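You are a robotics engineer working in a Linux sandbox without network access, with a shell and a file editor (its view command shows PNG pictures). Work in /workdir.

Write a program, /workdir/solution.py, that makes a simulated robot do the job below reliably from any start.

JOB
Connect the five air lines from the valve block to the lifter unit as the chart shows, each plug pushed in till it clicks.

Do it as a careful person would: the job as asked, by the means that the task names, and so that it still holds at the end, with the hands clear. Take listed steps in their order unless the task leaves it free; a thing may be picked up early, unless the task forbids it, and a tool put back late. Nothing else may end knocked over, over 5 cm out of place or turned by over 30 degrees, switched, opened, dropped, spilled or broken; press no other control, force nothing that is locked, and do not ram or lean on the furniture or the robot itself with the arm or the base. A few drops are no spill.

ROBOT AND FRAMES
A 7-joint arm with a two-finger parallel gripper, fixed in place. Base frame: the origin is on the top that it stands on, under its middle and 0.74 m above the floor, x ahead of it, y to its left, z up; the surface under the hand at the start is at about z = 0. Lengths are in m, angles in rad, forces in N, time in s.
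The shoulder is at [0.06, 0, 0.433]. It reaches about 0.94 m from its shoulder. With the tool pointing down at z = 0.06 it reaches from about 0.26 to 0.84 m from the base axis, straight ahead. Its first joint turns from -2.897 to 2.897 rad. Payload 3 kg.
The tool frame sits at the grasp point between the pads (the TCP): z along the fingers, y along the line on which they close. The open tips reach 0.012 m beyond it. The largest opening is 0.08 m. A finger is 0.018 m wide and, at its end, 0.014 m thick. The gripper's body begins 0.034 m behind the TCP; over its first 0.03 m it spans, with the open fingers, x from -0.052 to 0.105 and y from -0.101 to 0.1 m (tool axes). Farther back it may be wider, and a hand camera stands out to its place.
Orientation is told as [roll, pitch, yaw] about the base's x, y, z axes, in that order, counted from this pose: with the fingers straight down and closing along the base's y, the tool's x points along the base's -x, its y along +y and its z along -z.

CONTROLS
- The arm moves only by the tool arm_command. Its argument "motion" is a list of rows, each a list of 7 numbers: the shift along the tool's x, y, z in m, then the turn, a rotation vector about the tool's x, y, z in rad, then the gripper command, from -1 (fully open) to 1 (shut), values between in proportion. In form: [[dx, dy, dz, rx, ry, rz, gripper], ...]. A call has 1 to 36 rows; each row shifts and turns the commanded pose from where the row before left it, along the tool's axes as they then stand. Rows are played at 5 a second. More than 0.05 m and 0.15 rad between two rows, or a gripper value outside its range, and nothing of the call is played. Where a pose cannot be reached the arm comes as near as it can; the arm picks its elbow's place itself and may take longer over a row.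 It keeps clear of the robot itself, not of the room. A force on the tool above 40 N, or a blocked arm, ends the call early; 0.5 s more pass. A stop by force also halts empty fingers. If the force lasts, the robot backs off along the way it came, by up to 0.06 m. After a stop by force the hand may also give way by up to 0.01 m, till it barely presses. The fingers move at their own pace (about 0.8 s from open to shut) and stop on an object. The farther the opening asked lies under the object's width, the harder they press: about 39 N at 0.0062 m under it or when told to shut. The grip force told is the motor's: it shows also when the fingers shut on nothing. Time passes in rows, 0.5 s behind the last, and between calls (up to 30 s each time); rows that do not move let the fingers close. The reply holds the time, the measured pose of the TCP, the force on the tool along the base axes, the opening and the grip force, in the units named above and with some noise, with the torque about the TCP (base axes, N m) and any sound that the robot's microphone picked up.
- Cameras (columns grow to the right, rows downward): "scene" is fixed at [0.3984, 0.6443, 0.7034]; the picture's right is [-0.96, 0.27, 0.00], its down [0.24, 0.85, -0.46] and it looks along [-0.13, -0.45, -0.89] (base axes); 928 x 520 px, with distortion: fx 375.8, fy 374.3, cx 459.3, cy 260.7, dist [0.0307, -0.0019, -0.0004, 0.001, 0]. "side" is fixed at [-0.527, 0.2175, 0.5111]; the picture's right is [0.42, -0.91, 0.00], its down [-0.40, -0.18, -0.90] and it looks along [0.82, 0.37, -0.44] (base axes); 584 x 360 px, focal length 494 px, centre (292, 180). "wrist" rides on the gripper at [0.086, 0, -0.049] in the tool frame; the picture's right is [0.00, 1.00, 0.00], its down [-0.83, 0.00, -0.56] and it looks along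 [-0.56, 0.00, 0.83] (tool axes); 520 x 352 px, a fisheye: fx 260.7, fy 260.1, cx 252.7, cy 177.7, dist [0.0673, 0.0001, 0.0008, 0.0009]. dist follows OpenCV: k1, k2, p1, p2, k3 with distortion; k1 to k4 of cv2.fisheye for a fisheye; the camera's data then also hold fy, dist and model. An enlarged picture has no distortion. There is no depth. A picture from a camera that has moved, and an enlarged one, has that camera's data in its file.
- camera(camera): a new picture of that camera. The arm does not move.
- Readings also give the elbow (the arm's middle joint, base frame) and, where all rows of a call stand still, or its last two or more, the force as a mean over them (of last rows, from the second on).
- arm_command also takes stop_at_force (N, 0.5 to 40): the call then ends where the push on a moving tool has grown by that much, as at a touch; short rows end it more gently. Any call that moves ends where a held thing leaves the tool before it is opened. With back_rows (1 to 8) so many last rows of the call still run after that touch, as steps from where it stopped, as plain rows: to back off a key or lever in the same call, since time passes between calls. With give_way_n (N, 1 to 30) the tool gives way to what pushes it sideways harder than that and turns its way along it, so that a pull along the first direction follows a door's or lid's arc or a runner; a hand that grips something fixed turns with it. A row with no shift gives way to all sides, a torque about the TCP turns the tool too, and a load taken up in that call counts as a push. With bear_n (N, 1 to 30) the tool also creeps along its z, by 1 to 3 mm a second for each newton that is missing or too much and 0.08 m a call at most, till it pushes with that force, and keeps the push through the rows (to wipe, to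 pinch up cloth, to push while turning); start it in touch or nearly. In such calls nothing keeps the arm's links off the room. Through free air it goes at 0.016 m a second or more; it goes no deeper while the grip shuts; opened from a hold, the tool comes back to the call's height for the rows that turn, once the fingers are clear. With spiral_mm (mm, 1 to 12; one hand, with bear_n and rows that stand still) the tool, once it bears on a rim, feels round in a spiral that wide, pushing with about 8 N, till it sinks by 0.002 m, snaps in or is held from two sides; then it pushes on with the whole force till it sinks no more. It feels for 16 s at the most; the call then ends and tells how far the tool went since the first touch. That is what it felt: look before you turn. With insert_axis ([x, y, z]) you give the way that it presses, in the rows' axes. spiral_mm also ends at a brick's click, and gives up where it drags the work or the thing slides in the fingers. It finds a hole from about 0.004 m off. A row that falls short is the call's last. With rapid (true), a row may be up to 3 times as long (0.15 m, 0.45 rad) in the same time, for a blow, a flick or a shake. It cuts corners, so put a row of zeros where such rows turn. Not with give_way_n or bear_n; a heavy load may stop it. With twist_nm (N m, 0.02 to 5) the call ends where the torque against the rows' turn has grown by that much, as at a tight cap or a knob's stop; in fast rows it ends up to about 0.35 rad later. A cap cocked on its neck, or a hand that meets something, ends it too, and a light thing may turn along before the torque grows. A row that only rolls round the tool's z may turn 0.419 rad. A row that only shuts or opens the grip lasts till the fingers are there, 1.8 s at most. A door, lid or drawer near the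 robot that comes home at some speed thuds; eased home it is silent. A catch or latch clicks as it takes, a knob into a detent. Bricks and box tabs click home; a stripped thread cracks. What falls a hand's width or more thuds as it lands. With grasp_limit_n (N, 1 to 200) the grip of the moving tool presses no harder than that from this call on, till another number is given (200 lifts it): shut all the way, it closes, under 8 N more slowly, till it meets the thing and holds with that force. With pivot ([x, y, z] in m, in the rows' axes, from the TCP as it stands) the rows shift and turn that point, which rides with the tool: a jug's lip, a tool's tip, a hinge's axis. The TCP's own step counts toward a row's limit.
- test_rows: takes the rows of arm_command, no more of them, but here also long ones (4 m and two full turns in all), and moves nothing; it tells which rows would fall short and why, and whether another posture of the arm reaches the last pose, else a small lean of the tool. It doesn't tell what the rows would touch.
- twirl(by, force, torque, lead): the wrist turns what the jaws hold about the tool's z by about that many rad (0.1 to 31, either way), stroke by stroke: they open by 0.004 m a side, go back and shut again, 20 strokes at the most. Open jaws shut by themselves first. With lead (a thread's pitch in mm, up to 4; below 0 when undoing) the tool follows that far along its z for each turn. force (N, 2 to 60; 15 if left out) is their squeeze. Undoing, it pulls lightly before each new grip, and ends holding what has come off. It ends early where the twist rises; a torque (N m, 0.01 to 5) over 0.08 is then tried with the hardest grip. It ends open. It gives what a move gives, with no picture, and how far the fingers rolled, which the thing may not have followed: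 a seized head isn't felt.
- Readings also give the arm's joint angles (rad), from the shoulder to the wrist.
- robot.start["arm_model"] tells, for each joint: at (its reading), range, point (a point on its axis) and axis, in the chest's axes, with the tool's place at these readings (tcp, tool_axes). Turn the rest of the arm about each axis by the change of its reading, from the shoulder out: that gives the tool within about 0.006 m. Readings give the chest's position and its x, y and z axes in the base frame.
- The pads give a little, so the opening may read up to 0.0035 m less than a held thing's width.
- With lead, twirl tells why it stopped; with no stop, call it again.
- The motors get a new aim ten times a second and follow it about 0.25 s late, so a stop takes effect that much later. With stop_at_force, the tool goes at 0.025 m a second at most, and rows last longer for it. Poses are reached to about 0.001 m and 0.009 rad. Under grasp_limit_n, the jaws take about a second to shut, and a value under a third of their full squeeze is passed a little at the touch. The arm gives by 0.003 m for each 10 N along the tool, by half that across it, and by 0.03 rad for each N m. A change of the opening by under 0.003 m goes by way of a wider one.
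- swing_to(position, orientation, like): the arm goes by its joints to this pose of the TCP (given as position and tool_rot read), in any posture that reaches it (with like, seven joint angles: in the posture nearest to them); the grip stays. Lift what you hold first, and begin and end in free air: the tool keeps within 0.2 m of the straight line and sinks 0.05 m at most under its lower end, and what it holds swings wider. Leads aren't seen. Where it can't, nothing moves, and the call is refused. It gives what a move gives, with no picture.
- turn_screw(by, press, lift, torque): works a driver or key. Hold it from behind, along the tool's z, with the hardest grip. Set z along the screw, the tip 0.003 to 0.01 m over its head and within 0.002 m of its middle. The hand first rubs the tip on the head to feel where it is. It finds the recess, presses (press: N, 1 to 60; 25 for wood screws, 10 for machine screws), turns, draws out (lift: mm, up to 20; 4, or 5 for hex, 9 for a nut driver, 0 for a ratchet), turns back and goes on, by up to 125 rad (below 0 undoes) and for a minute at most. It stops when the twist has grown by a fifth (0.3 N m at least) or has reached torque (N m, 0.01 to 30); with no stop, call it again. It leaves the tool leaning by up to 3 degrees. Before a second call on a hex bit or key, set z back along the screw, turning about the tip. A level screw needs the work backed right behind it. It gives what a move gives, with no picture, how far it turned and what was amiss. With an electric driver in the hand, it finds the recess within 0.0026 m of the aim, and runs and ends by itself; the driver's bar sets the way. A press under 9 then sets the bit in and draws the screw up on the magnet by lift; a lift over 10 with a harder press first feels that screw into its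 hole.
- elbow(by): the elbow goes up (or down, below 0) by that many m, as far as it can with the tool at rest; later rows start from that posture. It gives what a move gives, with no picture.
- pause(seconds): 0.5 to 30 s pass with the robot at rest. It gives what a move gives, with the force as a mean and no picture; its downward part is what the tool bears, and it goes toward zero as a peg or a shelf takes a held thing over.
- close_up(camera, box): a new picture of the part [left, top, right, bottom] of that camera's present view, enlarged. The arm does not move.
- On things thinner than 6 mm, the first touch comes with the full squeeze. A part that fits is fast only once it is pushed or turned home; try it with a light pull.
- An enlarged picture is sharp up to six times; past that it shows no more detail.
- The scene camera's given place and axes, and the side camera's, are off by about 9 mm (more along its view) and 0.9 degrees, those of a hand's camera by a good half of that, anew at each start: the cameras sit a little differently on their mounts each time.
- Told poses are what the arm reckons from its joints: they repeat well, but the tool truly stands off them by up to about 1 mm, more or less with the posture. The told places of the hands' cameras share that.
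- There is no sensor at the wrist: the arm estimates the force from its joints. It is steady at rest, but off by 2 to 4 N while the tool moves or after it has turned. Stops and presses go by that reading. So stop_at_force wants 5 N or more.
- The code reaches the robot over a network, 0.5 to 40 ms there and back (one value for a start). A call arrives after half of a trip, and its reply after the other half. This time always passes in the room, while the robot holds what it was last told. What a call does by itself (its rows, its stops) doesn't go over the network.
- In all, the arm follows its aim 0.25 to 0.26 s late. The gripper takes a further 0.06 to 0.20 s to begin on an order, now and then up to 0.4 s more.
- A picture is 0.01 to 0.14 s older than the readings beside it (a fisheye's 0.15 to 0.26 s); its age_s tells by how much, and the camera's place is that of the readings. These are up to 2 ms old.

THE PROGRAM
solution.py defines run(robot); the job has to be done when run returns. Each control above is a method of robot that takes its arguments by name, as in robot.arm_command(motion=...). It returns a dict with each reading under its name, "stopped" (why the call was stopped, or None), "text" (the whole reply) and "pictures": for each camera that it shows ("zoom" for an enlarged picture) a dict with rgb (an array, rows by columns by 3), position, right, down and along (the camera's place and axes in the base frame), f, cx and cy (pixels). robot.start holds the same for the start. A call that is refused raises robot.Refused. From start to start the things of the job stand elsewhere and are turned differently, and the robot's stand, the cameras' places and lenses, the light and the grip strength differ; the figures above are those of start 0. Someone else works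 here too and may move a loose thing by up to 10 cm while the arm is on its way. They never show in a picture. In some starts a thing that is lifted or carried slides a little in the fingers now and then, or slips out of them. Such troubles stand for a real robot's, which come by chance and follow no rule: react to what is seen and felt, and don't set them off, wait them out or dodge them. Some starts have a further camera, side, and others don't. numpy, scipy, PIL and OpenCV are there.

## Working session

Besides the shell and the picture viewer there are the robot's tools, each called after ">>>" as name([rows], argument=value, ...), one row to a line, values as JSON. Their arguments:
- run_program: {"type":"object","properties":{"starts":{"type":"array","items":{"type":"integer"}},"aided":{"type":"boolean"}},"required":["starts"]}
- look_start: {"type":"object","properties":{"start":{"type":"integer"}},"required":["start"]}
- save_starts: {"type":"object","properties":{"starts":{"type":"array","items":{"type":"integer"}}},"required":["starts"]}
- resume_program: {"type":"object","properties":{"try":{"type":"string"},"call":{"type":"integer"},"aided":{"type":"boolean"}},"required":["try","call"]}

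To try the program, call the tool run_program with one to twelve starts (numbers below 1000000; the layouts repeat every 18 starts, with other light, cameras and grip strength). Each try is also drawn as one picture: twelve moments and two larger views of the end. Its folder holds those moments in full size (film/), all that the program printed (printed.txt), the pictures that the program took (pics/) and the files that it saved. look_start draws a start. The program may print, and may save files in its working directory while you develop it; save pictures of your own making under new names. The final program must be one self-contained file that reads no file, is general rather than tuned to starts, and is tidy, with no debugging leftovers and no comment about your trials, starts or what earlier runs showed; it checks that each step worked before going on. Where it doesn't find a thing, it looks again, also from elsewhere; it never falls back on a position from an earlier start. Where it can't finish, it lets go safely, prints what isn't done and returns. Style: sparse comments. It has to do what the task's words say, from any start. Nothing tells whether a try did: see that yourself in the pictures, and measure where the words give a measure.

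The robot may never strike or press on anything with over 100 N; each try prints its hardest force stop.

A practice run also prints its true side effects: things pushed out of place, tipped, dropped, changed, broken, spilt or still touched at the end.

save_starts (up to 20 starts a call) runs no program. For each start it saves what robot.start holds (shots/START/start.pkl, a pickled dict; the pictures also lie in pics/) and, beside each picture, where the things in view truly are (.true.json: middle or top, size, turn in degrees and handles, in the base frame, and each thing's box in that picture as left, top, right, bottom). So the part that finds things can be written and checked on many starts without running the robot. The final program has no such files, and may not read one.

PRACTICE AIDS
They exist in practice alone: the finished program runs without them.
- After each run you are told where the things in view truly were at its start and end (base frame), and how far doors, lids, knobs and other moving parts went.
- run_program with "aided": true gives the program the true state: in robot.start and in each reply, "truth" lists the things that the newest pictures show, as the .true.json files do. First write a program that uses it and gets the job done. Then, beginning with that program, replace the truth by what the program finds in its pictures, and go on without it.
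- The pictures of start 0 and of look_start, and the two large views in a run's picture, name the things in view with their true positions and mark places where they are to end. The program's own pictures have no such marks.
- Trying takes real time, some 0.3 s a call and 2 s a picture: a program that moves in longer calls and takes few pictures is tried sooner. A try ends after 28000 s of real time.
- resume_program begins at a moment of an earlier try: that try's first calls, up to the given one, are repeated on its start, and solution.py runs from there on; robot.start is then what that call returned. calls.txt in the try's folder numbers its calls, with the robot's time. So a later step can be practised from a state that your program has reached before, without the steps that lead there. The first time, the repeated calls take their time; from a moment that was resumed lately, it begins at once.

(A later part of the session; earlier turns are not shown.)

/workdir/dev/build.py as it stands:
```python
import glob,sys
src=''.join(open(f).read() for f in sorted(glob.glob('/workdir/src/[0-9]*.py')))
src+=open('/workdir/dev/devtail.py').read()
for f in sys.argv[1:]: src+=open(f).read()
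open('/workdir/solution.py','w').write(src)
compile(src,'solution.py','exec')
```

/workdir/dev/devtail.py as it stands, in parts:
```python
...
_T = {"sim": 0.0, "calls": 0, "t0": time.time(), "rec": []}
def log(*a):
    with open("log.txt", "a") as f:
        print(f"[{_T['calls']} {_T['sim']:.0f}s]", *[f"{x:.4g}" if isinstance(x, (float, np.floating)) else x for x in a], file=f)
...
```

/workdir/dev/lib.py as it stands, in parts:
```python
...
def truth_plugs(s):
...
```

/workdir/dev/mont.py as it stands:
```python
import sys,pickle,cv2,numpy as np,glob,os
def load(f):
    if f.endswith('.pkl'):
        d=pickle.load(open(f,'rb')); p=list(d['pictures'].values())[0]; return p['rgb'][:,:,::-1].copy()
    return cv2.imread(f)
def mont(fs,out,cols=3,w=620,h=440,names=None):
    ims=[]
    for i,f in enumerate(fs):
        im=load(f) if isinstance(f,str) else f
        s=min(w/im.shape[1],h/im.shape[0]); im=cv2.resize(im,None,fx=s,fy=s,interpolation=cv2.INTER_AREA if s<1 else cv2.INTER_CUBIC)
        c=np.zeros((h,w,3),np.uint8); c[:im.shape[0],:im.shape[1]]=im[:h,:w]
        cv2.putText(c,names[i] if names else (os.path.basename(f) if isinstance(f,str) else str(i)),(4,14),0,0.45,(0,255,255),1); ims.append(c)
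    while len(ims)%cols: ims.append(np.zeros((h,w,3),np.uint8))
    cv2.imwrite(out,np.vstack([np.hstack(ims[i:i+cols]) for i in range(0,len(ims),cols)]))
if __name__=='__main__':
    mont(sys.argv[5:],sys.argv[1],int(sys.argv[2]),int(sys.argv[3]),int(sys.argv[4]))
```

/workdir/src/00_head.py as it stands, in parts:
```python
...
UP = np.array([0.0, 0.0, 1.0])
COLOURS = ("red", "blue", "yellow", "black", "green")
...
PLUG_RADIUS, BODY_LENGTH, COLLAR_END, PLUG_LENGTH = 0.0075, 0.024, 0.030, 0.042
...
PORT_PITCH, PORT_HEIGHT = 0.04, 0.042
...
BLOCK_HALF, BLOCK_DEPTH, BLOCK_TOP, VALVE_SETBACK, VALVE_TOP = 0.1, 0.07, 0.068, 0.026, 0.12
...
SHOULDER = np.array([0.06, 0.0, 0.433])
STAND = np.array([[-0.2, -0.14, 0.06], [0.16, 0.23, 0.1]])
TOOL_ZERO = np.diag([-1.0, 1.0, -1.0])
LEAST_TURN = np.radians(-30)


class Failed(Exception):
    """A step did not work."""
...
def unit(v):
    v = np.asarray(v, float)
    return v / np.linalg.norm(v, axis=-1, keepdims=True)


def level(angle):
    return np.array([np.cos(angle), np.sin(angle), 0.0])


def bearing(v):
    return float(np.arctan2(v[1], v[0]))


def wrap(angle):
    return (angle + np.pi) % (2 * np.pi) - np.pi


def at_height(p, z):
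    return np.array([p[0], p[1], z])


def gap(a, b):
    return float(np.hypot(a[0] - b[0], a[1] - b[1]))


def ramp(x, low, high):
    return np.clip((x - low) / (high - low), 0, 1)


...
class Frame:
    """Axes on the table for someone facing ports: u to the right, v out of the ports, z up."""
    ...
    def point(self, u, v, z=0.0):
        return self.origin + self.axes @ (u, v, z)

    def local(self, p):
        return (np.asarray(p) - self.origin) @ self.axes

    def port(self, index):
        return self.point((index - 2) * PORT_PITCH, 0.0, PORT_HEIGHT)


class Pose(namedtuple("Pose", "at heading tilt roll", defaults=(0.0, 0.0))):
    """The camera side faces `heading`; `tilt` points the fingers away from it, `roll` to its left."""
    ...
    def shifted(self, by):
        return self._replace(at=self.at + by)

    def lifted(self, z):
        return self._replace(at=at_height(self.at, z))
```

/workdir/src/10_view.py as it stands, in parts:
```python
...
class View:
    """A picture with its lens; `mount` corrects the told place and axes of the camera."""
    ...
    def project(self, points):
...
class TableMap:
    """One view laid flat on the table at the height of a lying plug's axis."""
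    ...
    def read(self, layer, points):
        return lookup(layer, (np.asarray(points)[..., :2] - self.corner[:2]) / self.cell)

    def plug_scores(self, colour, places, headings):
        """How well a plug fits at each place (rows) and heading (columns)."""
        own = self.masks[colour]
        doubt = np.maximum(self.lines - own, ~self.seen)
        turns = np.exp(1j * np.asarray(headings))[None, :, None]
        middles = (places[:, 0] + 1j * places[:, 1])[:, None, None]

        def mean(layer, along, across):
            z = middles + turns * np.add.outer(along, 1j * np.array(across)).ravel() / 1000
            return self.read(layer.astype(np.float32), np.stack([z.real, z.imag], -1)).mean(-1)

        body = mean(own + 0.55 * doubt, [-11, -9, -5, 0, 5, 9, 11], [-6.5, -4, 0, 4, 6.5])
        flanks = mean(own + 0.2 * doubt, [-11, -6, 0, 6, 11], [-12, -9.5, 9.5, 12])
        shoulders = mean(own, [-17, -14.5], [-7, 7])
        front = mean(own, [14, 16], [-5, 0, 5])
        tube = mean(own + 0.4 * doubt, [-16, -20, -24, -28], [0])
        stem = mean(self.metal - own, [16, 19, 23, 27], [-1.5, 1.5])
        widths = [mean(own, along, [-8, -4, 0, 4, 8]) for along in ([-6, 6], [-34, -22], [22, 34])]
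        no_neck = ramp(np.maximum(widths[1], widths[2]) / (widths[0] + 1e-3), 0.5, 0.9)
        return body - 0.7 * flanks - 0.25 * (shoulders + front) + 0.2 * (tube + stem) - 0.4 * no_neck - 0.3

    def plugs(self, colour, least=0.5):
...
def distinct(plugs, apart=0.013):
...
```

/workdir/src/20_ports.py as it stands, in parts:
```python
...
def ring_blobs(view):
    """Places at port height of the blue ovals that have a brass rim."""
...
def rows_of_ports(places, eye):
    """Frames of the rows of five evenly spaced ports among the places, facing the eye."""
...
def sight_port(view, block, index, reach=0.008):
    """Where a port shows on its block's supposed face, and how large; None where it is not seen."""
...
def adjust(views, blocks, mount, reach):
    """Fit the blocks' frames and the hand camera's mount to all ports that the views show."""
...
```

```bash
cd /workdir && ls runs/008_start11/pics runs/007_start7/pics runs/006_start7/pics | head -150 | tr '\n' ' '; cat runs/008_start11/log.txt | cut -c1-260 | tail -30; python -c "
import json
d=json.load(open('shots/0/pics/'+__import__('os').listdir('shots/0/pics')[0].split('_')[0]+'_scene.true.json'))
print(json.dumps(d)[:1500])"
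```

```text
runs/006_start7/pics: 028_zoom.json 028_zoom.png 041_zoom.json 041_zoom.png 042_zoom.json 042_zoom.png 053_zoom.json 053_zoom.png  runs/007_start7/pics: 019_zoom.json 019_zoom.png 020_zoom.json 020_zoom.png 033_zoom.json 033_zoom.png  runs/008_start11/pics: 000_scene.json 000_scene.png 000_side.json 000_side.png 000_wrist.json 000_wrist.png 002_zoom.json 002_zoom.png 003_zoom.json 003_zoom.png 006_zoom.json 006_zoom.png 007_zoom.json 007_zoom.png 009_wrist.json 009_wrist.png 010_zoom.json 010_zoom.png 012_zoom.json 012_zoom.png 015_zoom.json 015_zoom.png 017_zoom.json 017_zoom.png 023_wrist.json 023_wrist.png 024_zoom.json 024_zoom.png 025_zoom.json 025_zoom.png [3 4s] Plug(colour='blue', at=array([0.3167, 0.369 , 0.0075]), heading=-2.119682821353196, score=0.9370066523551941)
[3 4s] Plug(colour='blue', at=array([0.2663, 0.3993, 0.0075]), heading=-2.126933033089969, score=0.9341372847557068)
[3 4s] Plug(colour='yellow', at=array([0.7298, 0.3477, 0.0075]), heading=-1.3577385597554323, score=0.9088388085365295)
[3 4s] Plug(colour='red', at=array([0.4688, 0.2697, 0.0075]), heading=-1.3238287782149112, score=0.8992837071418762)
[3 4s] Plug(colour='green', at=array([0.6301, 0.2817, 0.0075]), heading=-1.802850511525604, score=0.8975301384925842)
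[3 4s] Plug(colour='yellow', at=array([0.6713, 0.3356, 0.0075]), heading=-1.3498589914733028, score=0.8842939734458923)
[3 4s] Plug(colour='red', at=array([0.5255, 0.3201, 0.0075]), heading=-1.432058248534856, score=0.882916271686554)
[3 4s] Plug(colour='green', at=array([0.5724, 0.2933, 0.0075]), heading=-1.794983308927501, score=0.8809111714363098)
[6 6s] [[0.2957 0.2139 0.042 ]
 [0.3332 0.2136 0.042 ]
 [0.3709 0.2133 0.042 ]
 [0.4087 0.2131 0.042 ]
 [0.4466 0.2127 0.042 ]
 [0.5511 0.2115 0.042 ]
 [0.5895 0.2112 0.042 ]
 [0.6279 0.2108 0.042 ]
 [0.6663 0.2105 0.042 ]
 [0.7049 0.2102 0.042 ]]
[6 6s] [(array([0.628 , 0.2109, 0.    ]), 1.5628150771828664), (array([0.3712, 0.2133, 0.    ]), 1.562623129674606)]
[6 6s] adjust 10 rms mm 0.04869 mount [ 0.0211  6.1246 -3.6118 -7.1417 -2.6941 -3.8729] [0.633  0.1973 1.5711 0.3632 0.1977 1.5718]
[10 10s]    > out of reach, approached as far as the arm can: row 6 (row 6: joint 2, 7 at its end (1 is at the shoulder); short by 0.027 m and 0.105 rad)
[11 10s] [1.616, 1.723, -1.461, 1.604, 1.302, 1.71, 2.073] [ 0.0174  0.0024 -0.0209]
[13 12s] [1.471, 1.271, -1.253, 1.805, 1.459, 1.278, 1.194] [ 0.0143 -0.0065 -0.0198]
[15 15s] [2.238, 1.431, -1.166, 2.363, 1.407, 0.859, 0.738] [ 0.0153  0.0129 -0.0251]
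[15 15s] adjust 27 rms mm 0.2358 mount [  2.4854   1.539  -10.0652  -6.1955  -8.2389  -1.6211] [0.6341 0.205  1.5675 0.3643 0.2062 1.5658]
[15 15s] adjust 27 rms mm 0.2359 mount [  2.494    1.5485 -10.0654  -6.1579  -8.2246  -1.6402] [0.6342 0.205  1.5675 0.3643 0.2062 1.5658]
[16 15s] blue -4.538 0.4494 'would fall short: row 1, 2 (row 1: joint 7 at its end (1 is at the shoulder); short by 0.031 m and 0.209 rad; another posture of the arm reaches the last pose)' ['stopped', 'text', 'would fall short', 'truth', 'pictures']
[17 15s] yellow 74.78 0.7546 'every row is in reach' ['stopped', 'text', 'every row is in reach', 'truth', 'pictures']
[18 15s] blue -4.538 0.4494 'would fall short: row 1, 2 (row 1: joint 7 at its end (1 is at the shoulder); short by 0.031 m and 0.209 rad; another posture of the arm reaches the last pose)' ['stopped', 'text', 'would fall short', 'truth', 'pictures']
[22 18s] real s 29.94
{"time_s": 0.0, "things": [{"name": "red air line", "centre": [0.128, 0.663, 0.003], "corners": [[0.179, 0.575, 0.008], [0.219, 0.619, 0.008], [0.09, 0.731, 0.002], [0.056, 0.7, 0.002]], "top_z": 0.008, "box": [558, 379, 670, 461]}, {"name": "red plug", "centre": [0.233, 0.606, 0.008], "size": [0.014, 0.015, 0.042], "yaw": -133.0, "tilt": 90, "foot_top_z": [0.0, 0.015], "box": [534, 398, 559, 414]}, {"name": "red plug", "centre": [0.193, 0.562, 0.008], "size": [0.014, 0.015, 0.042], "yaw": -133.0, "tilt": 90, "foot_top_z": [0.0, 0.015], "box": [546, 366, 570, 382]}, {"name": "blue air line", "centre": [0.01, 0.408, 0.003], "corners": [[0.095, 0.353, 0.008], [-0.023, 0.481, 0.002], [-0.052, 0.458, 0.002], [0.049, 0.314, 0.008]], "top_z": 0.008, "box": [562, 241, 653, 304]}, {"name": "blue plug", "centre": [0.107, 0.338, 0.008], "size": [0.014, 0.015, 0.042], "yaw": -140.0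, "tilt": 90, "foot_top_z": [0.0, 0.015], "box": [544, 251, 564, 265]}, {"name": "blue plug", "centre": [0.061, 0.3, 0.008], "size": [0.014, 0.015, 0.042], "yaw": -140.0, "tilt": 90, "foot_top_z": [0.0, 0.015], "box": [557, 231, 577, 244]}, {"name": "yellow air line", "centre": [0.234, 0.724, 0.005], "corners": [[0.299, 0.651, 0.007], [0.332, 0.693, 0.007], [0.186, 0.783, 0.002], [0.159, 0.74, 0.004]], "top_z": 0.008, "box": [511, 444, 628, 520]}, {"name": "yellow plug", "centre": [0.347, 0.681, 0.007], "size": [0.014, 0.015, 0.042], "yaw": -128.0, "tilt": 90, "foot_top_z": [-0.001, 0.016], "box": [485, 466, 5
```

View /workdir/start0/pics/000_scene.png

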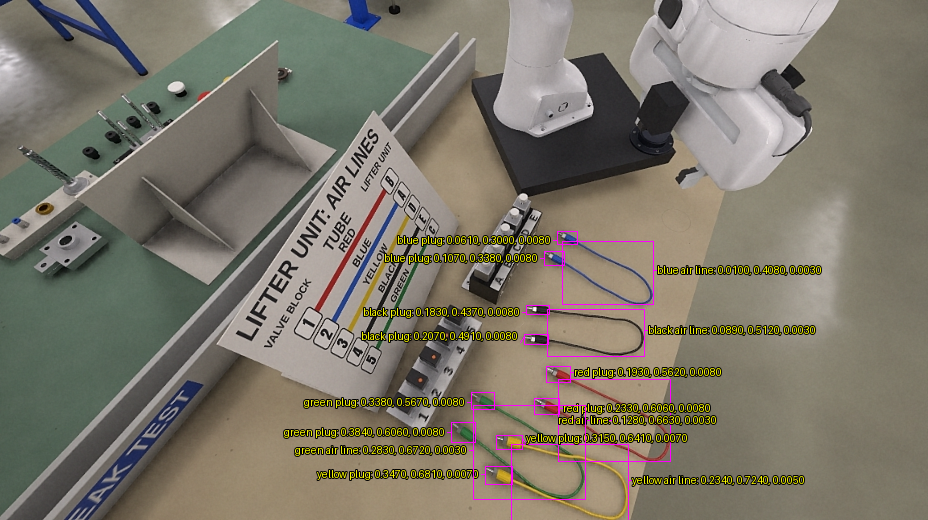

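```bash
cd /workdir && python dev/mont.py v/m.png 3 420 420 runs/008_start11/pics/024_zoom.png runs/008_start11/pics/025_zoom.png runs/008_start11/pics/010_zoom.png runs/007_start7/pics/019_zoom.png runs/007_start7/pics/020_zoom.png runs/007_start7/pics/033_zoom.png && echo ok; ls runs/00[2345]_start7/pics | tr '\n' ' '
```

```text
ok
runs/002_start7/pics: 000_scene.json 000_scene.png 000_side.json 000_side.png 000_wrist.json 000_wrist.png 001_zoom.json 001_zoom.png 003_wrist.json 003_wrist.png 004_side.json 004_side.png 006_wrist.json 006_wrist.png 007_zoom.json 007_zoom.png 008_zoom.json 008_zoom.png 009_side.json 009_side.png 010_scene.json 010_scene.png 014_wrist.json 014_wrist.png 015_side.json 015_side.png 016_scene.json 016_scene.png 018_wrist.json 018_wrist.png 019_side.json 019_side.png 020_scene.json 020_scene.png  runs/003_start7/pics: 000_scene.json 000_scene.png 000_side.json 000_side.png 000_wrist.json 000_wrist.png 001_zoom.json 001_zoom.png 002_zoom.json 002_zoom.png 004_zoom.json 004_zoom.png 005_zoom.json 005_zoom.png 008_wrist.json 008_wrist.png 009_zoom.json 009_zoom.png 011_wrist.json 011_wrist.png 012_zoom.json 012_zoom.png 016_side.json 016_side.png 018_side.json 018_side.png  runs/004_start7/pics: 000_scene.json 000_scene.png 000_side.json 000_side.png 000_wrist.json 000_wrist.png 002_wrist.json 002_wrist.png 004_wrist.json 004_wrist.png 008_zoom.json 008_zoom.png 010_zoom.json 010_zoom.png 012_zoom.json 012_zoom.png 014_wrist.json 014_wrist.png 015_zoom.json 015_zoom.png 016_side.json 016_side.png 017_zoom.json 017_zoom.png  runs/005_start7/pics: 018_zoom.json 018_zoom.png 024_zoom.json 024_zoom.png 029_zoom.json 029_zoom.png 033_zoom.json 033_zoom.png 039_zoom.json 039_zoom.png 040_zoom.json 040_zoom.png 
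```

View /workdir/v/m.png

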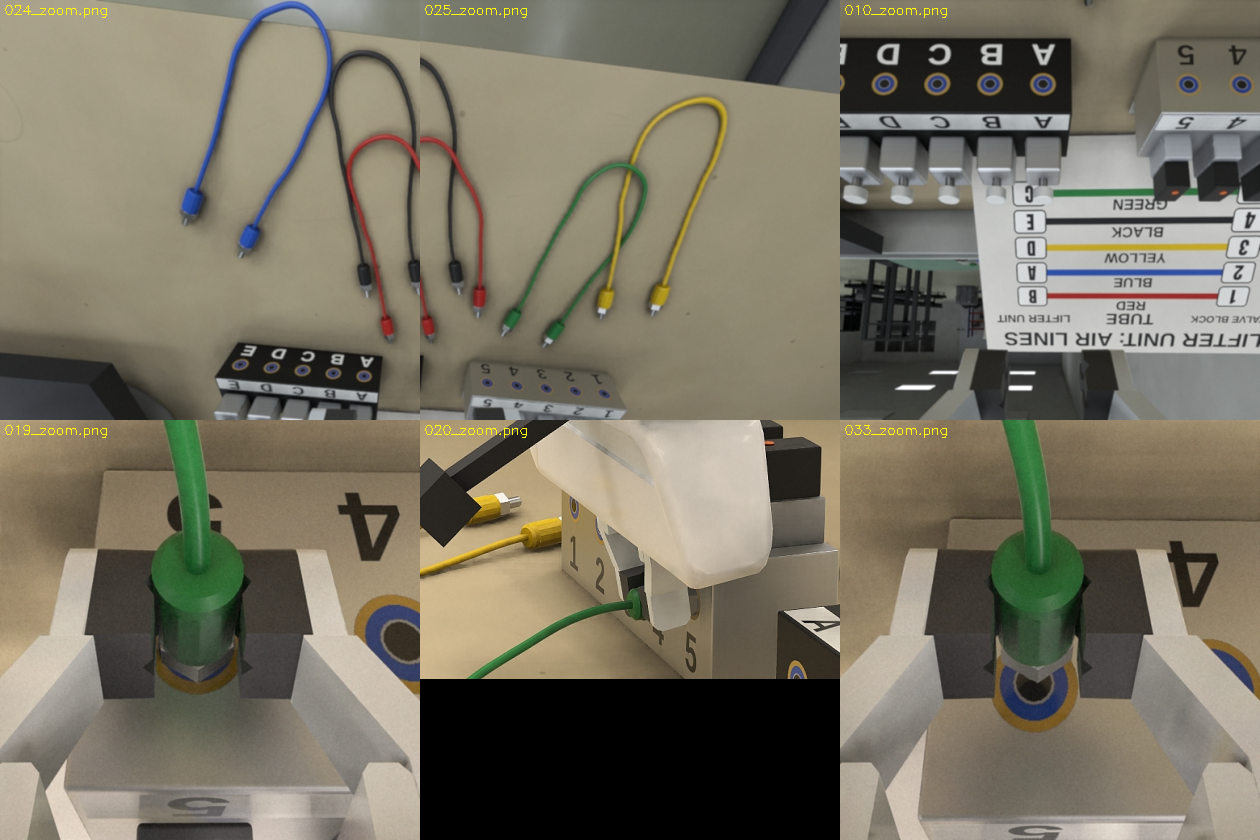

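```bash
cd /workdir/dev && cat > t2.py <<'E'
from lib import *
np.set_printoptions(precision=3,suppress=True,linewidth=200)
for s in range(18):
    S=pickle.load(open(f'../shots/{s}/start.pkl','rb')); M=S['arm_model']
    sh=np.array(M['point'][1])+S['chest position']
    P=truth_plugs(s); h=bearing(sum(level(p.heading) for p in P))+np.pi
    o=f"{s:2d} sh={sh} h={np.degrees(wrap(h)):4.0f} "
    for c in ('yellow','green','red','black','blue'):
        q=[p for p in P if p.colour==c]
        o+=f" {c[:3]} "+"/".join(f"{np.degrees(wrap(p.heading+np.pi-bearing(p.at-sh))):3.0f}" for p in q)+f" r{max([gap(p.at,sh) for p in q]+[0]):.2f}"
    print(o)
print(M['range'],M['point'],M['axis'],M['at'],M['tcp'],list(S))
E
python t2.py
```

```text
 0 sh=[0.06  0.    0.433] h= 140  yel  74/ 80 r0.74 gre  68/ 71 r0.69 red  62/ 60 r0.63 bla  82/ 81 r0.51 blu  47/ 39 r0.35
 1 sh=[0.06  0.    0.433] h=  99  yel 103/105 r0.79 gre  72/ 71 r0.69 red  88/ 88 r0.56 bla  75/ 73 r0.47 blu  28/ 19 r0.35
 2 sh=[ 0.06  -0.     0.433] h=  93  yel  57/ 54 r0.70 gre  76/ 74 r0.61 red  89/ 92 r0.53 bla  54/ 48 r0.43 blu  36/ 28 r0.43
 3 sh=[0.06  0.    0.433] h=  95  yel  89/ 89 r0.79 gre  79/ 77 r0.66 red  74/ 72 r0.57 bla  55/ 50 r0.50 blu  50/ 44 r0.41
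 4 sh=[0.06  0.    0.433] h= 138  yel  88/ 79 r0.76 gre  35/ 33 r0.64 red  66/ 63 r0.54 bla  50/ 48 r0.45 blu  70/ 68 r0.46
 5 sh=[0.06  0.    0.433] h= 103  yel 107/108 r0.77 gre  85/ 85 r0.66 red  79/ 77 r0.57 bla  63/ 58 r0.44 blu  65/ 60 r0.35
 6 sh=[0.06  0.    0.433] h=  30  yel  66/ 62 r0.71 gre  61/ 58 r0.71 red  70/ 63 r0.56 bla  41/ 31 r0.44 blu  53/ 46 r0.32
 7 sh=[0.06  0.    0.433] h= 101  yel 101/102 r0.78 gre  94/ 94 r0.64 red  93/ 93 r0.51 bla  55/ 49 r0.44 blu  32/ 22 r0.32
 8 sh=[ 0.06  -0.     0.433] h=  88  yel  93/ 84 r0.82 gre  42/ 45 r0.68 red  51/ 47 r0.58 bla  70/ 68 r0.55 blu  49/ 44 r0.46
 9 sh=[0.06  0.    0.433] h=  85  yel  78/ 77 r0.78 gre  49/ 44 r0.56 red  69/ 67 r0.65 bla  52/ 43 r0.51 blu   1/ -8 r0.37
10 sh=[ 0.06  -0.     0.433] h= 145  yel  75/ 74 r0.75 gre  86/ 86 r0.64 red  77/ 75 r0.64 bla  83/ 30 r0.46 blu  48/ 41 r0.34
11 sh=[0.06  0.    0.433] h=  89  yel  75/ 75 r0.76 gre  51/ 48 r0.64 red  64/ 71 r0.56 bla  68/ 58 r0.56 blu   4/ -4 r0.45
12 sh=[0.06  0.    0.433] h= 123  yel  65/ 63 r0.75 gre  70/ 68 r0.64 red 109/112 r0.53 bla  96/ 97 r0.39 blu  80/ 75 r0.40
13 sh=[ 0.06  -0.     0.433] h= 138  yel 123/125 r0.79 gre  92/ 92 r0.60 red  99/100 r0.60 bla  74/ 72 r0.49 blu 111/116 r0.30
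14 sh=[0.06  0.    0.433] h= 100  yel 102/103 r0.80 gre  75/ 74 r0.66 red  65/ 63 r0.56 bla  59/ 45 r0.44 blu  30/ 15 r0.35
15 sh=[0.06  0.    0.433] h=  98  yel  74/ 72 r0.74 gre  65/ 63 r0.70 red  76/ 75 r0.53 bla  64/ 60 r0.42 blu  60/ 56 r0.48
16 sh=[0.06  0.    0.433] h=  89  yel  84/ 83 r0.75 gre  78/ 76 r0.63 red  73/ 71 r0.58 bla  64/ 60 r0.45 blu  50/ 44 r0.41
17 sh=[ 0.06  -0.     0.433] h=  98  yel 113/111 r0.84 gre  73/ 72 r0.77 red  30/ 25 r0.63 bla  82/ 81 r0.52 blu  42/ 37 r0.51
[[-2.86234, 2.86234], [-1.72788, 1.72788], [-2.86234, 2.86234], [0.10472, 3.03687], [-2.86234, 2.86234], [-0.57596, 3.12414], [-3.64774, 2.07694]] [[0.06, 0.0, 0.0], [0.06, 0.0, 0.0], [0.0001, -0.0042, 0.3103], [0.0807, 0.0038, 0.3259], [0.4017, 0.0339, 0.1016], [0.4017, 0.0339, 0.1016], [0.4894, 0.0419, -0.0053]] [[0.0, 0.0, 1.0], [-0.0697, 0.9976, 0.0], [-0.1895, -0.0132, 0.9818], [-0.0971, 0.9953, -0.0053], [0.6798, 0.0624, -0.7308], [-0.0922, 0.9957, -0.0007], [0.0005, -0.0007, -1.0]] [0.06981, -0.19111, 0.02793, 2.58134, 0.00663, 0.75084, 0.09198] [0.4895, 0.0418, -0.1053] ['stopped', 'text', 'time', 'position', 'tool_rot', 'ft_force', 'moment', 'width', 'grip_force', 'joint angles', 'elbow', 'chest position', 'chest axes', 'pictures', 'arm_model']
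```

```bash
cd /workdir && python - <<'E'
import re
s=open('src/10_view.py').read()
old=s[s.index('    def plug_scores'):s.index('        body = mean(')]
new='''    def plug_scores(self, colour, places, headings):
        """How well a plug's outline fits at each place (rows) and heading (columns)."""
        own = self.masks[colour]
        doubt = np.maximum(self.lines - own, ~self.seen)
        turns = np.exp(1j * np.asarray(headings))[None, :, None]
        middles = (places[:, 0] + 1j * places[:, 1])[:, None, None]
        slant = (middles.mean() - complex(*self.view.at[:2])) / (self.view.at[2] - PLUG_RADIUS) / turns
        widen = np.hypot(1, slant.imag)
        sideways, bulge = (1j + slant.imag * slant) / widen, slant.real / widen

        def mean(layer, along, across):
            a, c = (x.ravel() / 1000 for x in np.meshgrid(along, across))
            ahead = ramp(a, -BODY_LENGTH / 2, BODY_LENGTH / 2)
            rise = np.sqrt(np.maximum(PLUG_RADIUS ** 2 - c ** 2, 0)) * (a < 0.018)
            z = middles + turns * (a + c * sideways + rise * (bulge * ahead - abs(bulge) * (1 - ahead)))
            return self.read(layer.astype(np.float32), np.stack([z.real, z.imag], -1)).mean(-1)

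'''
s=s.replace(old,new).replace("shoulders = mean(own, [-17, -14.5], [-7, 7])","shoulders = mean(own, [-17, -14.5], [-6, 6])")
open('src/10_view.py','w').write(s)
s=open('src/00_head.py').read()
s=s.replace('''LEAST_TURN = np.radians(-30)
''','''HAND = np.array([[[-0.009, -0.03, -0.034], [0.009, 0.03, 0.012]],
                 [[-0.024, -0.103, -0.1], [0.024, 0.103, -0.034]],
                 [[-0.052, -0.02, -0.085], [0.0, 0.02, -0.05]],
                 [[0.024, -0.02, -0.075], [0.105, 0.02, -0.034]]])
LEAST_TURN = np.radians(-30)
TILT = np.radians(12)
ON_TABLE, LOW, HIGH = 0.014, 0.078, 0.13  # heights of the TCP
''')
open('src/00_head.py','w').write(s)
E
cat > src/50_arm.py <<'E'
# ---------------------------------------------------------------- the arm

class Arm:
    def __init__(self, robot):
        self.robot, self.reading = robot, robot.start
        self.opening = robot.start["width"]
        self.mount = np.zeros(6)
        self.heard = ""
        self.pose = self.measured()

    def tool(self):
        turn = Rotation.from_euler("xyz", self.reading["tool_rot"]).as_matrix()
        return np.array(self.reading["position"], float), turn @ TOOL_ZERO

    def measured(self):
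        at, axes = self.tool()
        heading, roll, tilt = Rotation.from_matrix(axes @ np.diag([1.0, -1.0, -1.0])).as_euler("ZXY")
        wound = bearing(at - SHOULDER) + np.pi - self.reading["joint angles"][6]
        return Pose(at, wound + wrap(heading - wound), tilt, roll)

    def force(self):
        return np.array(self.reading.get("mean force", self.reading["ft_force"]), float)

    def rows(self, poses, step, turn):
        rows, here = [], self.pose
        for goal in poses:
            a, b = np.r_[here.at, here[1:]], np.r_[goal.at, goal[1:]]
            count = max(1, int(np.ceil(max(np.linalg.norm((b - a)[:3]) / step, np.linalg.norm((b - a)[3:]) / turn))))
            for x in np.linspace(a, b, count + 1)[1:]:
                there = Pose(x[:3], *x[3:])
                rotation = Rotation.from_matrix(here.axes.T @ there.axes).as_rotvec()
                grip = np.clip(1 - self.opening / 0.04, -1, 1)
                rows.append(np.r_[(there.at - here.at) @ here.axes, rotation, grip].tolist())
                here = there
        return rows

    def note(self, reply):
        self.reading = reply
        self.heard += " " + str(reply.get("heard", ""))

    def go(self, *poses, step=0.045, turn=0.13, rest=0, opening=None, **options):
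        """Move through the poses; False if the robot stopped or fell short on the way."""
        if opening is not None:
            self.opening = opening
        rows = self.rows(poses + poses[-1:] * rest, step, turn)
        for first in range(0, len(rows), 36):
            self.note(self.robot.arm_command(motion=rows[first:first + 36], **options))
            if self.reading["stopped"] or "out of reach" in self.reading["text"] or "bear_n" in options:
                self.pose = self.measured()
                return False
        self.pose = poses[-1]
        return True

    def reaches(self, *poses):
        return "would fall short" not in self.robot.test_rows(motion=self.rows(poses, 1.0, 0.8))["text"]

    def raise_elbow(self):
        aside = (np.array(self.reading["elbow"]) - SHOULDER) @ level(bearing(self.pose.at - SHOULDER) + np.pi / 2)
        if abs(aside) > 0.1:
            self.note(self.robot.elbow(by=0.3))
            self.pose = self.measured()
            log("elbow", aside, self.reading["elbow"], self.reading["joint angles"])

    def view(self, box=None):
        if box is None:
            picture = self.robot.camera(camera="wrist")["pictures"]["wrist"]
        else:
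            picture = self.robot.close_up(camera="wrist", box=[int(round(x)) for x in box])["pictures"]["zoom"]
        return View(picture, self.mount, self.tool())

    def view_of(self, points, margin=10):
        """An enlarged square picture that takes in the points."""
        first = self.robot.start
        at, axes = self.tool()
        turn = Rotation.from_euler("xyz", first["tool_rot"]).as_matrix() @ TOOL_ZERO
        whole = View(first["pictures"]["wrist"], self.mount)
        size = np.array(whole.rgb.shape[1::-1])
        pixels = np.clip(whole.project((np.asarray(points) - at) @ axes @ turn.T + first["position"]), 0, size)
        half = min(np.ptp(pixels, axis=0).max() / 2 + margin, 140)
        middle = np.clip((pixels.min(0) + pixels.max(0)) / 2, half, size - half)
        return self.view(np.r_[middle - half, middle + half])


def unwound(pose):
    """The same pose, its heading counted so that the wrist gets there without passing its stop."""
    least = bearing(pose.at - SHOULDER) + LEAST_TURN
    return pose._replace(heading=least + (pose.heading - least) % (2 * np.pi))


def wrist_turn(pose):
    return pose.heading - bearing(pose.at - SHOULDER)


def spare_reach(pose):
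    along = pose.axes[:, 2]
    flange = pose.at - 0.207 * along - SHOULDER
    return 0.719 - np.linalg.norm(flange - 0.088 * unit(flange - along * (flange @ along)))


E
cat > dev/x2.py <<'E'

def truth_near(reply, name, at):
    T = [t for t in reply.get("truth") or [] if t["name"] == name]
    return min(T, key=lambda t: np.linalg.norm(np.array(t["centre"]) - at)) if T else None

class Job:
    def __init__(self, robot):
        self.robot, self.arm = robot, Arm(robot)
        self.blocks = []

    def survey(self):
        arm, robot = self.arm, self.robot
        P = []
        for name, picture in robot.start["pictures"].items():
            if name == "side": continue
            m = TableMap(View(picture, tool=arm.tool() if name == "wrist" else None), SHOULDER, 0.95, 0.003)
            P += [q for c in COLOURS if c != "black" for q in m.plugs(c, 0.48)]
        mid = np.median([p.at for p in P], axis=0)
        h = bearing(mid - SHOULDER) + np.radians(80)
        arm.go(arm.pose.lifted(0.36), unwound(Pose(at_height(mid, 0.36) - 0.03 * level(h), h, np.radians(-15))), rest=1, opening=0.03)
        P = []
        for box in ([40, 0, 270, 230], [240, 0, 470, 230]):
            m = TableMap(arm.view(box), mid, 0.5, 0.002)
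            P += [q for c in COLOURS if c != "black" for q in m.plugs(c, 0.55)]
        P = distinct(P, 0.02)
        mid = np.mean([p.at for p in P], axis=0)
        h = bearing(sum(level(p.heading) for p in P)) + np.pi
        f = Frame(mid, h)
        arm.go(unwound(Pose(f.point(0.04, 0.04, 0.2), h, np.radians(20))), rest=2)
        views = [arm.view(box) for box in ([20, 40, 260, 280], [240, 40, 480, 280])]
        places = [p for v in views for p in ring_blobs(v)]
        blocks = rows_of_ports(places, views[0].at)
        blocks.sort(key=lambda b: f.local(b.origin)[0])
        blocks, arm.mount = adjust(views, blocks, arm.mount, 0.012)
        f = Frame((blocks[0].origin + blocks[1].origin) / 2, blocks[0].heading)
        arm.go(unwound(Pose(f.point(-0.04, 0.07, 0.32), f.heading + np.radians(25), np.radians(15), np.radians(12))), rest=1)
        arm.raise_elbow()
        arm.view(); arm.view_of([f.point(u, v, z) for u in (-0.3, 0.1) for v, z in ((-0.17, 0.02), (-0.25, 0.2))])
        for b, u, v, z, turn, tilt in ((0, -0.02, 0.09, 0.12, 15, 10), (0, 0.1, 0.1, 0.16, 75, 0), (1, 0.11, 0.06, 0.15, 100, 5)):
            arm.go(unwound(Pose(blocks[b].point(u, v, z), f.heading + np.radians(turn), np.radians(tilt))), rest=2)
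            views.append(arm.view_of([blocks[b].port(i) for i in range(5)], 25))
            log(arm.reading["joint angles"], arm.pose.at - arm.tool()[0])
        blocks, arm.mount = adjust(views, blocks, arm.mount, 0.016)
        self.blocks, arm.mount = adjust(views, blocks, arm.mount, 0.004)
        self.frame = Frame((self.blocks[0].origin + self.blocks[1].origin) / 2, self.blocks[0].heading)

    def overview(self, colours, u=0.0):
        arm, f = self.arm, self.frame
        arm.go(arm.pose.lifted(max(arm.pose.at[2], HIGH)), unwound(Pose(f.point(u, 0.17, 0.23), f.heading + np.radians(10), np.radians(-8))), rest=1)
        arm.raise_elbow()
        m = TableMap(arm.view(), f.point(0, 0.15), 0.5, 0.0015, self.blocks)
        P = [p for c in colours for p in m.plugs(c, 0.5)]
        for p in P: log("  plug", p.colour, f.local(p.at), np.degrees(wrap(p.heading + np.pi - f.heading)), p.score)
        return P

    def grasp_for(self, plug):
        options = []
        for skew in (0, 10, 20, 30):
            for roll in (0, 5, -5, 10, -10):
                pose = unwound(Pose(at_height(plug.at - 0.003 * level(plug.heading), ON_TABLE), plug.heading + np.pi + np.radians(skew), TILT, np.radians(roll)))
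                if spare_reach(pose) > 0.003:
                    options.append(((skew / 10) ** 2 + abs(roll) / 5 + (max(0, 50 - np.degrees(wrist_turn(pose))) / 15) ** 2, skew, pose))
        for cost, skew, pose in sorted(options, key=lambda o: o[0])[:8]:
            if self.arm.reaches(pose.lifted(HIGH), pose):
                log("grasp", cost, skew, pose, np.degrees(wrist_turn(pose)))
                return pose, 0.03 + 0.02 * np.tan(np.radians(skew))
        raise Failed("no grasp")

    def clearance(self, pose):
        pts = np.concatenate([np.stack(np.meshgrid(*[np.linspace(a, b, 9) for a, b in zip(*box)]), -1).reshape(-1, 3) for box in HAND]) @ pose.axes.T + pose.at
        d = lambda p, lo, hi: np.maximum(lo - p, p - np.array(hi)).max(-1).min()
        return min([d(pts, *STAND)] + [d(b.local(pts), np.array([-BLOCK_HALF, -0.3, -1]), (BLOCK_HALF, v, z)) for b in self.blocks for v, z in ((0, BLOCK_TOP), (-VALVE_SETBACK, VALVE_TOP))])

    def pick(self, plug):
        arm = self.arm
        pose, opening = self.grasp_for(plug)
        if self.clearance(pose) < 0.003: raise Failed("no room")
        arm.go(pose.lifted(HIGH), pose.lifted(LOW), rest=2, opening=opening)
        view = arm.view_of([plug.at + 0.05 * level(a) for a in range(6)])
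        P = TableMap(view, plug.at, 0.08, 0.001, self.blocks).plugs(plug.colour, 0.45)
        if not P: raise Failed("not there")
        near = min(P, key=lambda p: gap(p.at, plug.at))
        t = truth_near(_T["rec"][-1][2], plug.colour + " plug", near.at)
        log("near", near, "moved", near.at - plug.at, np.degrees(wrap(near.heading - plug.heading)))
        if t: log("  err", Frame(near.at, near.heading).local(np.array(t["centre"]) - 0.009 * level(near.heading)), np.degrees(wrap(2 * (np.radians(t["yaw"] + 90) - near.heading)) / 2), t["tilt"])
        pose, opening = self.grasp_for(near)
        arm.go(pose.lifted(0.03), step=0.03)
        arm.go(pose.lifted(0.008), step=0.004, stop_at_force=6)
        arm.go(arm.pose.shifted(0.0003 * UP), opening=0.0, rest=3)
        log("grip", arm.reading["width"], arm.tool()[0], arm.force(), arm.reading["joint angles"])
        if not 0.01 < arm.reading["width"] < 0.018: raise Failed("missed")
        return pose

    def insert(self, colour, block, index, grasp):
        arm, f = self.arm, self.frame
        h = unwound(Pose(block.port(index), block.heading)).heading
        u = (index - 2) * PORT_PITCH
        u0, v0, _ = block.local(arm.pose.at)
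        below = 0.0068
        P = lambda u, v, z: Pose(block.point(u, v, z), h, TILT)
        arm.go(grasp.lifted(0.04), grasp._replace(at=block.point(u0, max(v0, 0.1), LOW)), P(u, 0.13, LOW), P(u, 0.055, LOW), P(u, 0.055, PORT_HEIGHT + below - 0.012), step=0.03, rest=2)
        log("carried", arm.reading["width"], arm.force(), arm.reading["joint angles"])
        view = arm.view([180, 190, 340, 350])
        t = truth_near(_T["rec"][-1][2], colour + " plug", arm.pose.at)
        if t: log("  in hand", (np.array(t["centre"]) - arm.tool()[0]) @ block.axes, t["tilt"], t["yaw"])
        seen = sight_port(view, block, index, 0.005)
        log("port", seen and ((seen[0] - block.port(index)) @ block.axes, seen[1]))
        du, _, dz = (seen[0] - block.port(index)) @ block.axes if seen else (0, 0, 0)
        z = PORT_HEIGHT + below + dz
        arm.go(P(u + du, 0.045, z), P(u + du, 0.038, z), step=0.015)
        arm.heard = ""
        arm.go(arm.pose, rest=2, bear_n=20, spiral_mm=5, insert_axis=(-block.out @ arm.pose.axes).tolist())
        log("pushed", arm.heard, block.local(arm.pose.at) - (u + du, 0, z), arm.force() @ block.axes)
        ok = "snap" in arm.heard
        if ok:
            seat = arm.pose
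            arm.go(seat.shifted(0.002 * block.out), rest=3)
            log("pulled", (arm.tool()[0] - seat.at) @ block.axes, arm.force() @ block.axes)
            arm.go(seat, opening=0.028, rest=2)
        else:
            arm.go(P(u, 0.055, z), P(u, 0.055, LOW), P(u, 0.15, LOW), P(u, 0.15, 0.017))
            arm.go(arm.pose, opening=0.03, rest=2)
        arm.go(arm.pose.lifted(LOW + 0.01), step=0.02)
        return ok

@spied
def run(robot):
    job = Job(robot); job.survey(); arm = job.arm
    chart = dict(red=(0, 1), blue=(1, 0), yellow=(2, 3), black=(3, 4), green=(4, 2))
    for colour in ("red", "green", "black", "blue", "yellow"):
        for n, side in enumerate((0, 1) if colour == "blue" else (1, 0)):
            log("=====", colour, side)
            P = sorted(job.overview([colour]), key=lambda p: -p.score)[:2 - n]
            if not P: break
            plug = sorted(P, key=lambda p: job.frame.local(p.at)[0])[-side]
            try:
                grasp = job.pick(plug)
                if not job.insert(colour, job.blocks[side], chart[colour][side], grasp): break
            except Failed as e:
                log("FAILED", e); arm.go(arm.pose, opening=0.03); break
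    job.overview([])
E
python dev/build.py dev/x2.py && cd dev && cat t1.py && python t1.py 2>&1 | tail -22
```

```text
from lib import *
for s in range(20):
    d=pickle.load(open(f'../shots/{s}/start.pkl','rb')); T=truth_plugs(s); o=''
    for cam,p in d['pictures'].items():
        if cam=='side': continue
        t=time.time()
        m=TableMap(View(p,tool=tool_of(d) if cam=='wrist' else None),np.array([0.1,0,0]),0.95,0.003)
        P=[q for c in COLOURS if c!='black' for q in m.plugs(c,0.45)]
        good=[q for q in P if any(q.colour==t.colour and gap(q.at,t.at)<0.05 for t in T)]
        flip=sum(1 for q in good if all(abs(wrap(q.heading-t.heading))>0.7 for t in T if t.colour==q.colour))
        o+=f' | {cam} good {[int(q.score*100) for q in good]} flip {flip} bad {[int(q.score*100) for q in P if not any(q is g for g in good)]}'
    print(s,o.replace(', ',' '))
0  | scene good [63 61 56 52 56 53 61 60] flip 0 bad [] | wrist good [61 58 70 66 54 52 49] flip 2 bad [45]
1  | scene good [54 53 53 49 54 52 49 49] flip 8 bad [46] | wrist good [50 53 52 45] flip 2 bad []
2  | scene good [64 59 54 49 62 61 49 48] flip 5 bad [] | wrist good [49 48 50 46] flip 2 bad []
3  | scene good [61 58 69 67 61 60 58 53] flip 6 bad [50] | wrist good [50 48 54] flip 1 bad []
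4  | scene good [65 65 52 49 62 58 64 61] flip 0 bad [] | wrist good [54 47] flip 0 bad []
5  | scene good [54 54 54 53 53 51 56] flip 5 bad [47] | wrist good [63 59 53 52 53 52] flip 3 bad []
6  | scene good [48 48] flip 0 bad [] | wrist good [] flip 0 bad []
7  | scene good [60 58 49 47 57 52 49 47] flip 3 bad [] | wrist good [58 58] flip 0 bad []
8  | scene good [65 64 65 62 61 59 56 56] flip 6 bad [47 45 47] | wrist good [54 50 76 71] flip 1 bad []
9  | scene good [55 54 51 56 56] flip 5 bad [] | wrist good [] flip 0 bad []
10  | scene good [50 46 69 65 53 52 51 51] flip 3 bad [50 49] | wrist good [65 62 76 69 57 50 73 71] flip 1 bad [50]
11  | scene good [58 54 68 67 59 58 55 54] flip 5 bad [] | wrist good [46 45 64 50 46] flip 3 bad []
12  | scene good [56 52 50 45] flip 1 bad [] | wrist good [59 58 84 70 56 54 52 45] flip 2 bad [49 46 46 45]
13  | scene good [73 61 54 53 66 60 52] flip 2 bad [48] | wrist good [50 46] flip 0 bad []
14  | scene good [61 57 64 60 59 57 56 54] flip 4 bad [] | wrist good [47 48] flip 1 bad []
15  | scene good [63 62 58 54 67 65] flip 1 bad [] | wrist good [50 46 57 51] flip 2 bad []
16  | scene good [62 56 72 70 64 59 48 47] flip 5 bad [] | wrist good [66 65 66 54 49 47] flip 1 bad []
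17  | scene good [53 50 58 50 55 53 50] flip 5 bad [] | wrist good [48 56] flip 0 bad []
18  | scene good [56 56 53 50 61 57 53 52] flip 8 bad [] | wrist good [66 59 58 56 55 53] flip 0 bad []
19  | scene good [56 56 54 52 58 55 55 54] flip 7 bad [47 48] | wrist good [49 45 52 51 47] flip 2 bad []
```

>>> run_program(starts=[0,11], aided=true)

```text
start 0: the program ran to its end; ended at 184 s after 128 calls; force stops 3, the hardest at 59 N; side effects: none; picture: runs/009_start0/film.png
truly, at the start (base frame, m): red air line middle [0.128, 0.663, 0.003]; red plug middle [0.233, 0.606, 0.008], turned -133.0 degrees; red plug middle [0.193, 0.562, 0.008], turned -133.0 degrees; blue air line middle [0.01, 0.408, 0.003]; blue plug middle [0.107, 0.338, 0.008], turned -140.0 degrees; blue plug middle [0.061, 0.3, 0.008], turned -140.0 degrees; yellow air line middle [0.234, 0.724, 0.005]; yellow plug middle [0.347, 0.681, 0.007], turned -128.0 degrees; yellow plug middle [0.315, 0.641, 0.007], turned -121.0 degrees; black air line middle [0.089, 0.512, 0.003]; black plug middle [0.207, 0.491, 0.008], turned -114.0 degrees; black plug middle [0.183, 0.437, 0.008], turned -114.0 degrees; green air line middle [0.283, 0.672, 0.003]; green plug middle [0.384, 0.606, 0.008], turned -139.0 degrees; green plug middle [0.338, 0.567, 0.008], turned -134.0 degrees
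truly, at the end (base frame, m): red air line middle [0.322, 0.569, 0.016]; red plug middle [0.334, 0.497, 0.007], turned 115.0 degrees; red plug middle [0.356, 0.527, 0.007], turned -2.0 degrees; blue air line middle [0.226, 0.567, 0.013]; blue plug middle [0.396, 0.558, 0.042], turned -133.0 degrees; blue plug middle [0.095, 0.427, 0.007], turned 141.0 degrees; yellow air line middle [0.202, 0.476, 0.022]; yellow plug middle [0.368, 0.53, 0.043], turned -134.0 degrees; yellow plug middle [0.149, 0.311, 0.042], turned -135.0 degrees; black air line middle [0.105, 0.55, 0.003]; black plug middle [0.25, 0.601, 0.007], turned -86.0 degrees; black plug middle [0.136, 0.398, 0.007], turned -155.0 degrees; green air line middle [0.273, 0.631, 0.003]; green plug middle [0.381, 0.609, 0.008], turned -118.0 degrees; green plug middle [0.386, 0.587, 0.008], turned -111.0 degrees; air line chart middle [0.473, 0.311, 0.133], turned -126.0 degrees

start 11: the program ran to its end; ended at 200 s after 139 calls; force stops 2, the hardest at 50 N; side effects: none; picture: runs/009_start11/film.png
truly, at the start (base frame, m): red air line middle [0.468, 0.392, 0.004]; red plug middle [0.528, 0.308, 0.008], turned -172.0 degrees; red plug middle [0.471, 0.257, 0.007], turned -166.0 degrees; blue air line middle [0.343, 0.474, 0.003]; blue plug middle [0.309, 0.36, 0.008], turned 149.0 degrees; blue plug middle [0.257, 0.391, 0.008], turned 149.0 degrees; yellow air line middle [0.683, 0.443, 0.004]; yellow plug middle [0.737, 0.336, 0.008], turned -168.0 degrees; yellow plug middle [0.677, 0.324, 0.008], turned -167.0 degrees; black air line middle [0.445, 0.446, 0.003]; black plug middle [0.497, 0.338, 0.008], turned -163.0 degrees; black plug middle [0.439, 0.327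, 0.008], turned -170.0 degrees; green air line middle [0.626, 0.388, 0.004]; green plug middle [0.631, 0.269, 0.008], turned 167.0 degrees; green plug middle [0.572, 0.281, 0.008], turned 167.0 degrees
truly, at the end (base frame, m): red air line middle [0.435, 0.333, 0.015]; red plug middle [0.546, 0.247, 0.008], turned -172.0 degrees; red plug middle [0.405, 0.214, 0.042], turned -178.0 degrees; blue air line middle [0.544, 0.282, 0.023]; blue plug middle [0.675, 0.214, 0.042], turned -179.0 degrees; blue plug middle [0.445, 0.214, 0.042], turned 180.0 degrees; yellow air line middle [0.514, 0.379, 0.004]; yellow plug middle [0.632, 0.341, 0.007], turned -137.0 degrees; yellow plug middle [0.576, 0.277, 0.007], turned -120.0 degrees; black air line middle [0.489, 0.337, 0.013]; black plug middle [0.578, 0.38, 0.007], turned -114.0 degrees; black plug middle [0.54, 0.222, 0.01], turned -151.0 degrees; green air line middle [0.465, 0.273, 0.028]; green plug middle [0.555, 0.214, 0.042], turned -177.0 degrees; green plug middle [0.365, 0.214, 0.042], turned -179.0 degrees; air line chart middle [0.567, -0.008, 0.133], turned -178.0 degrees
```

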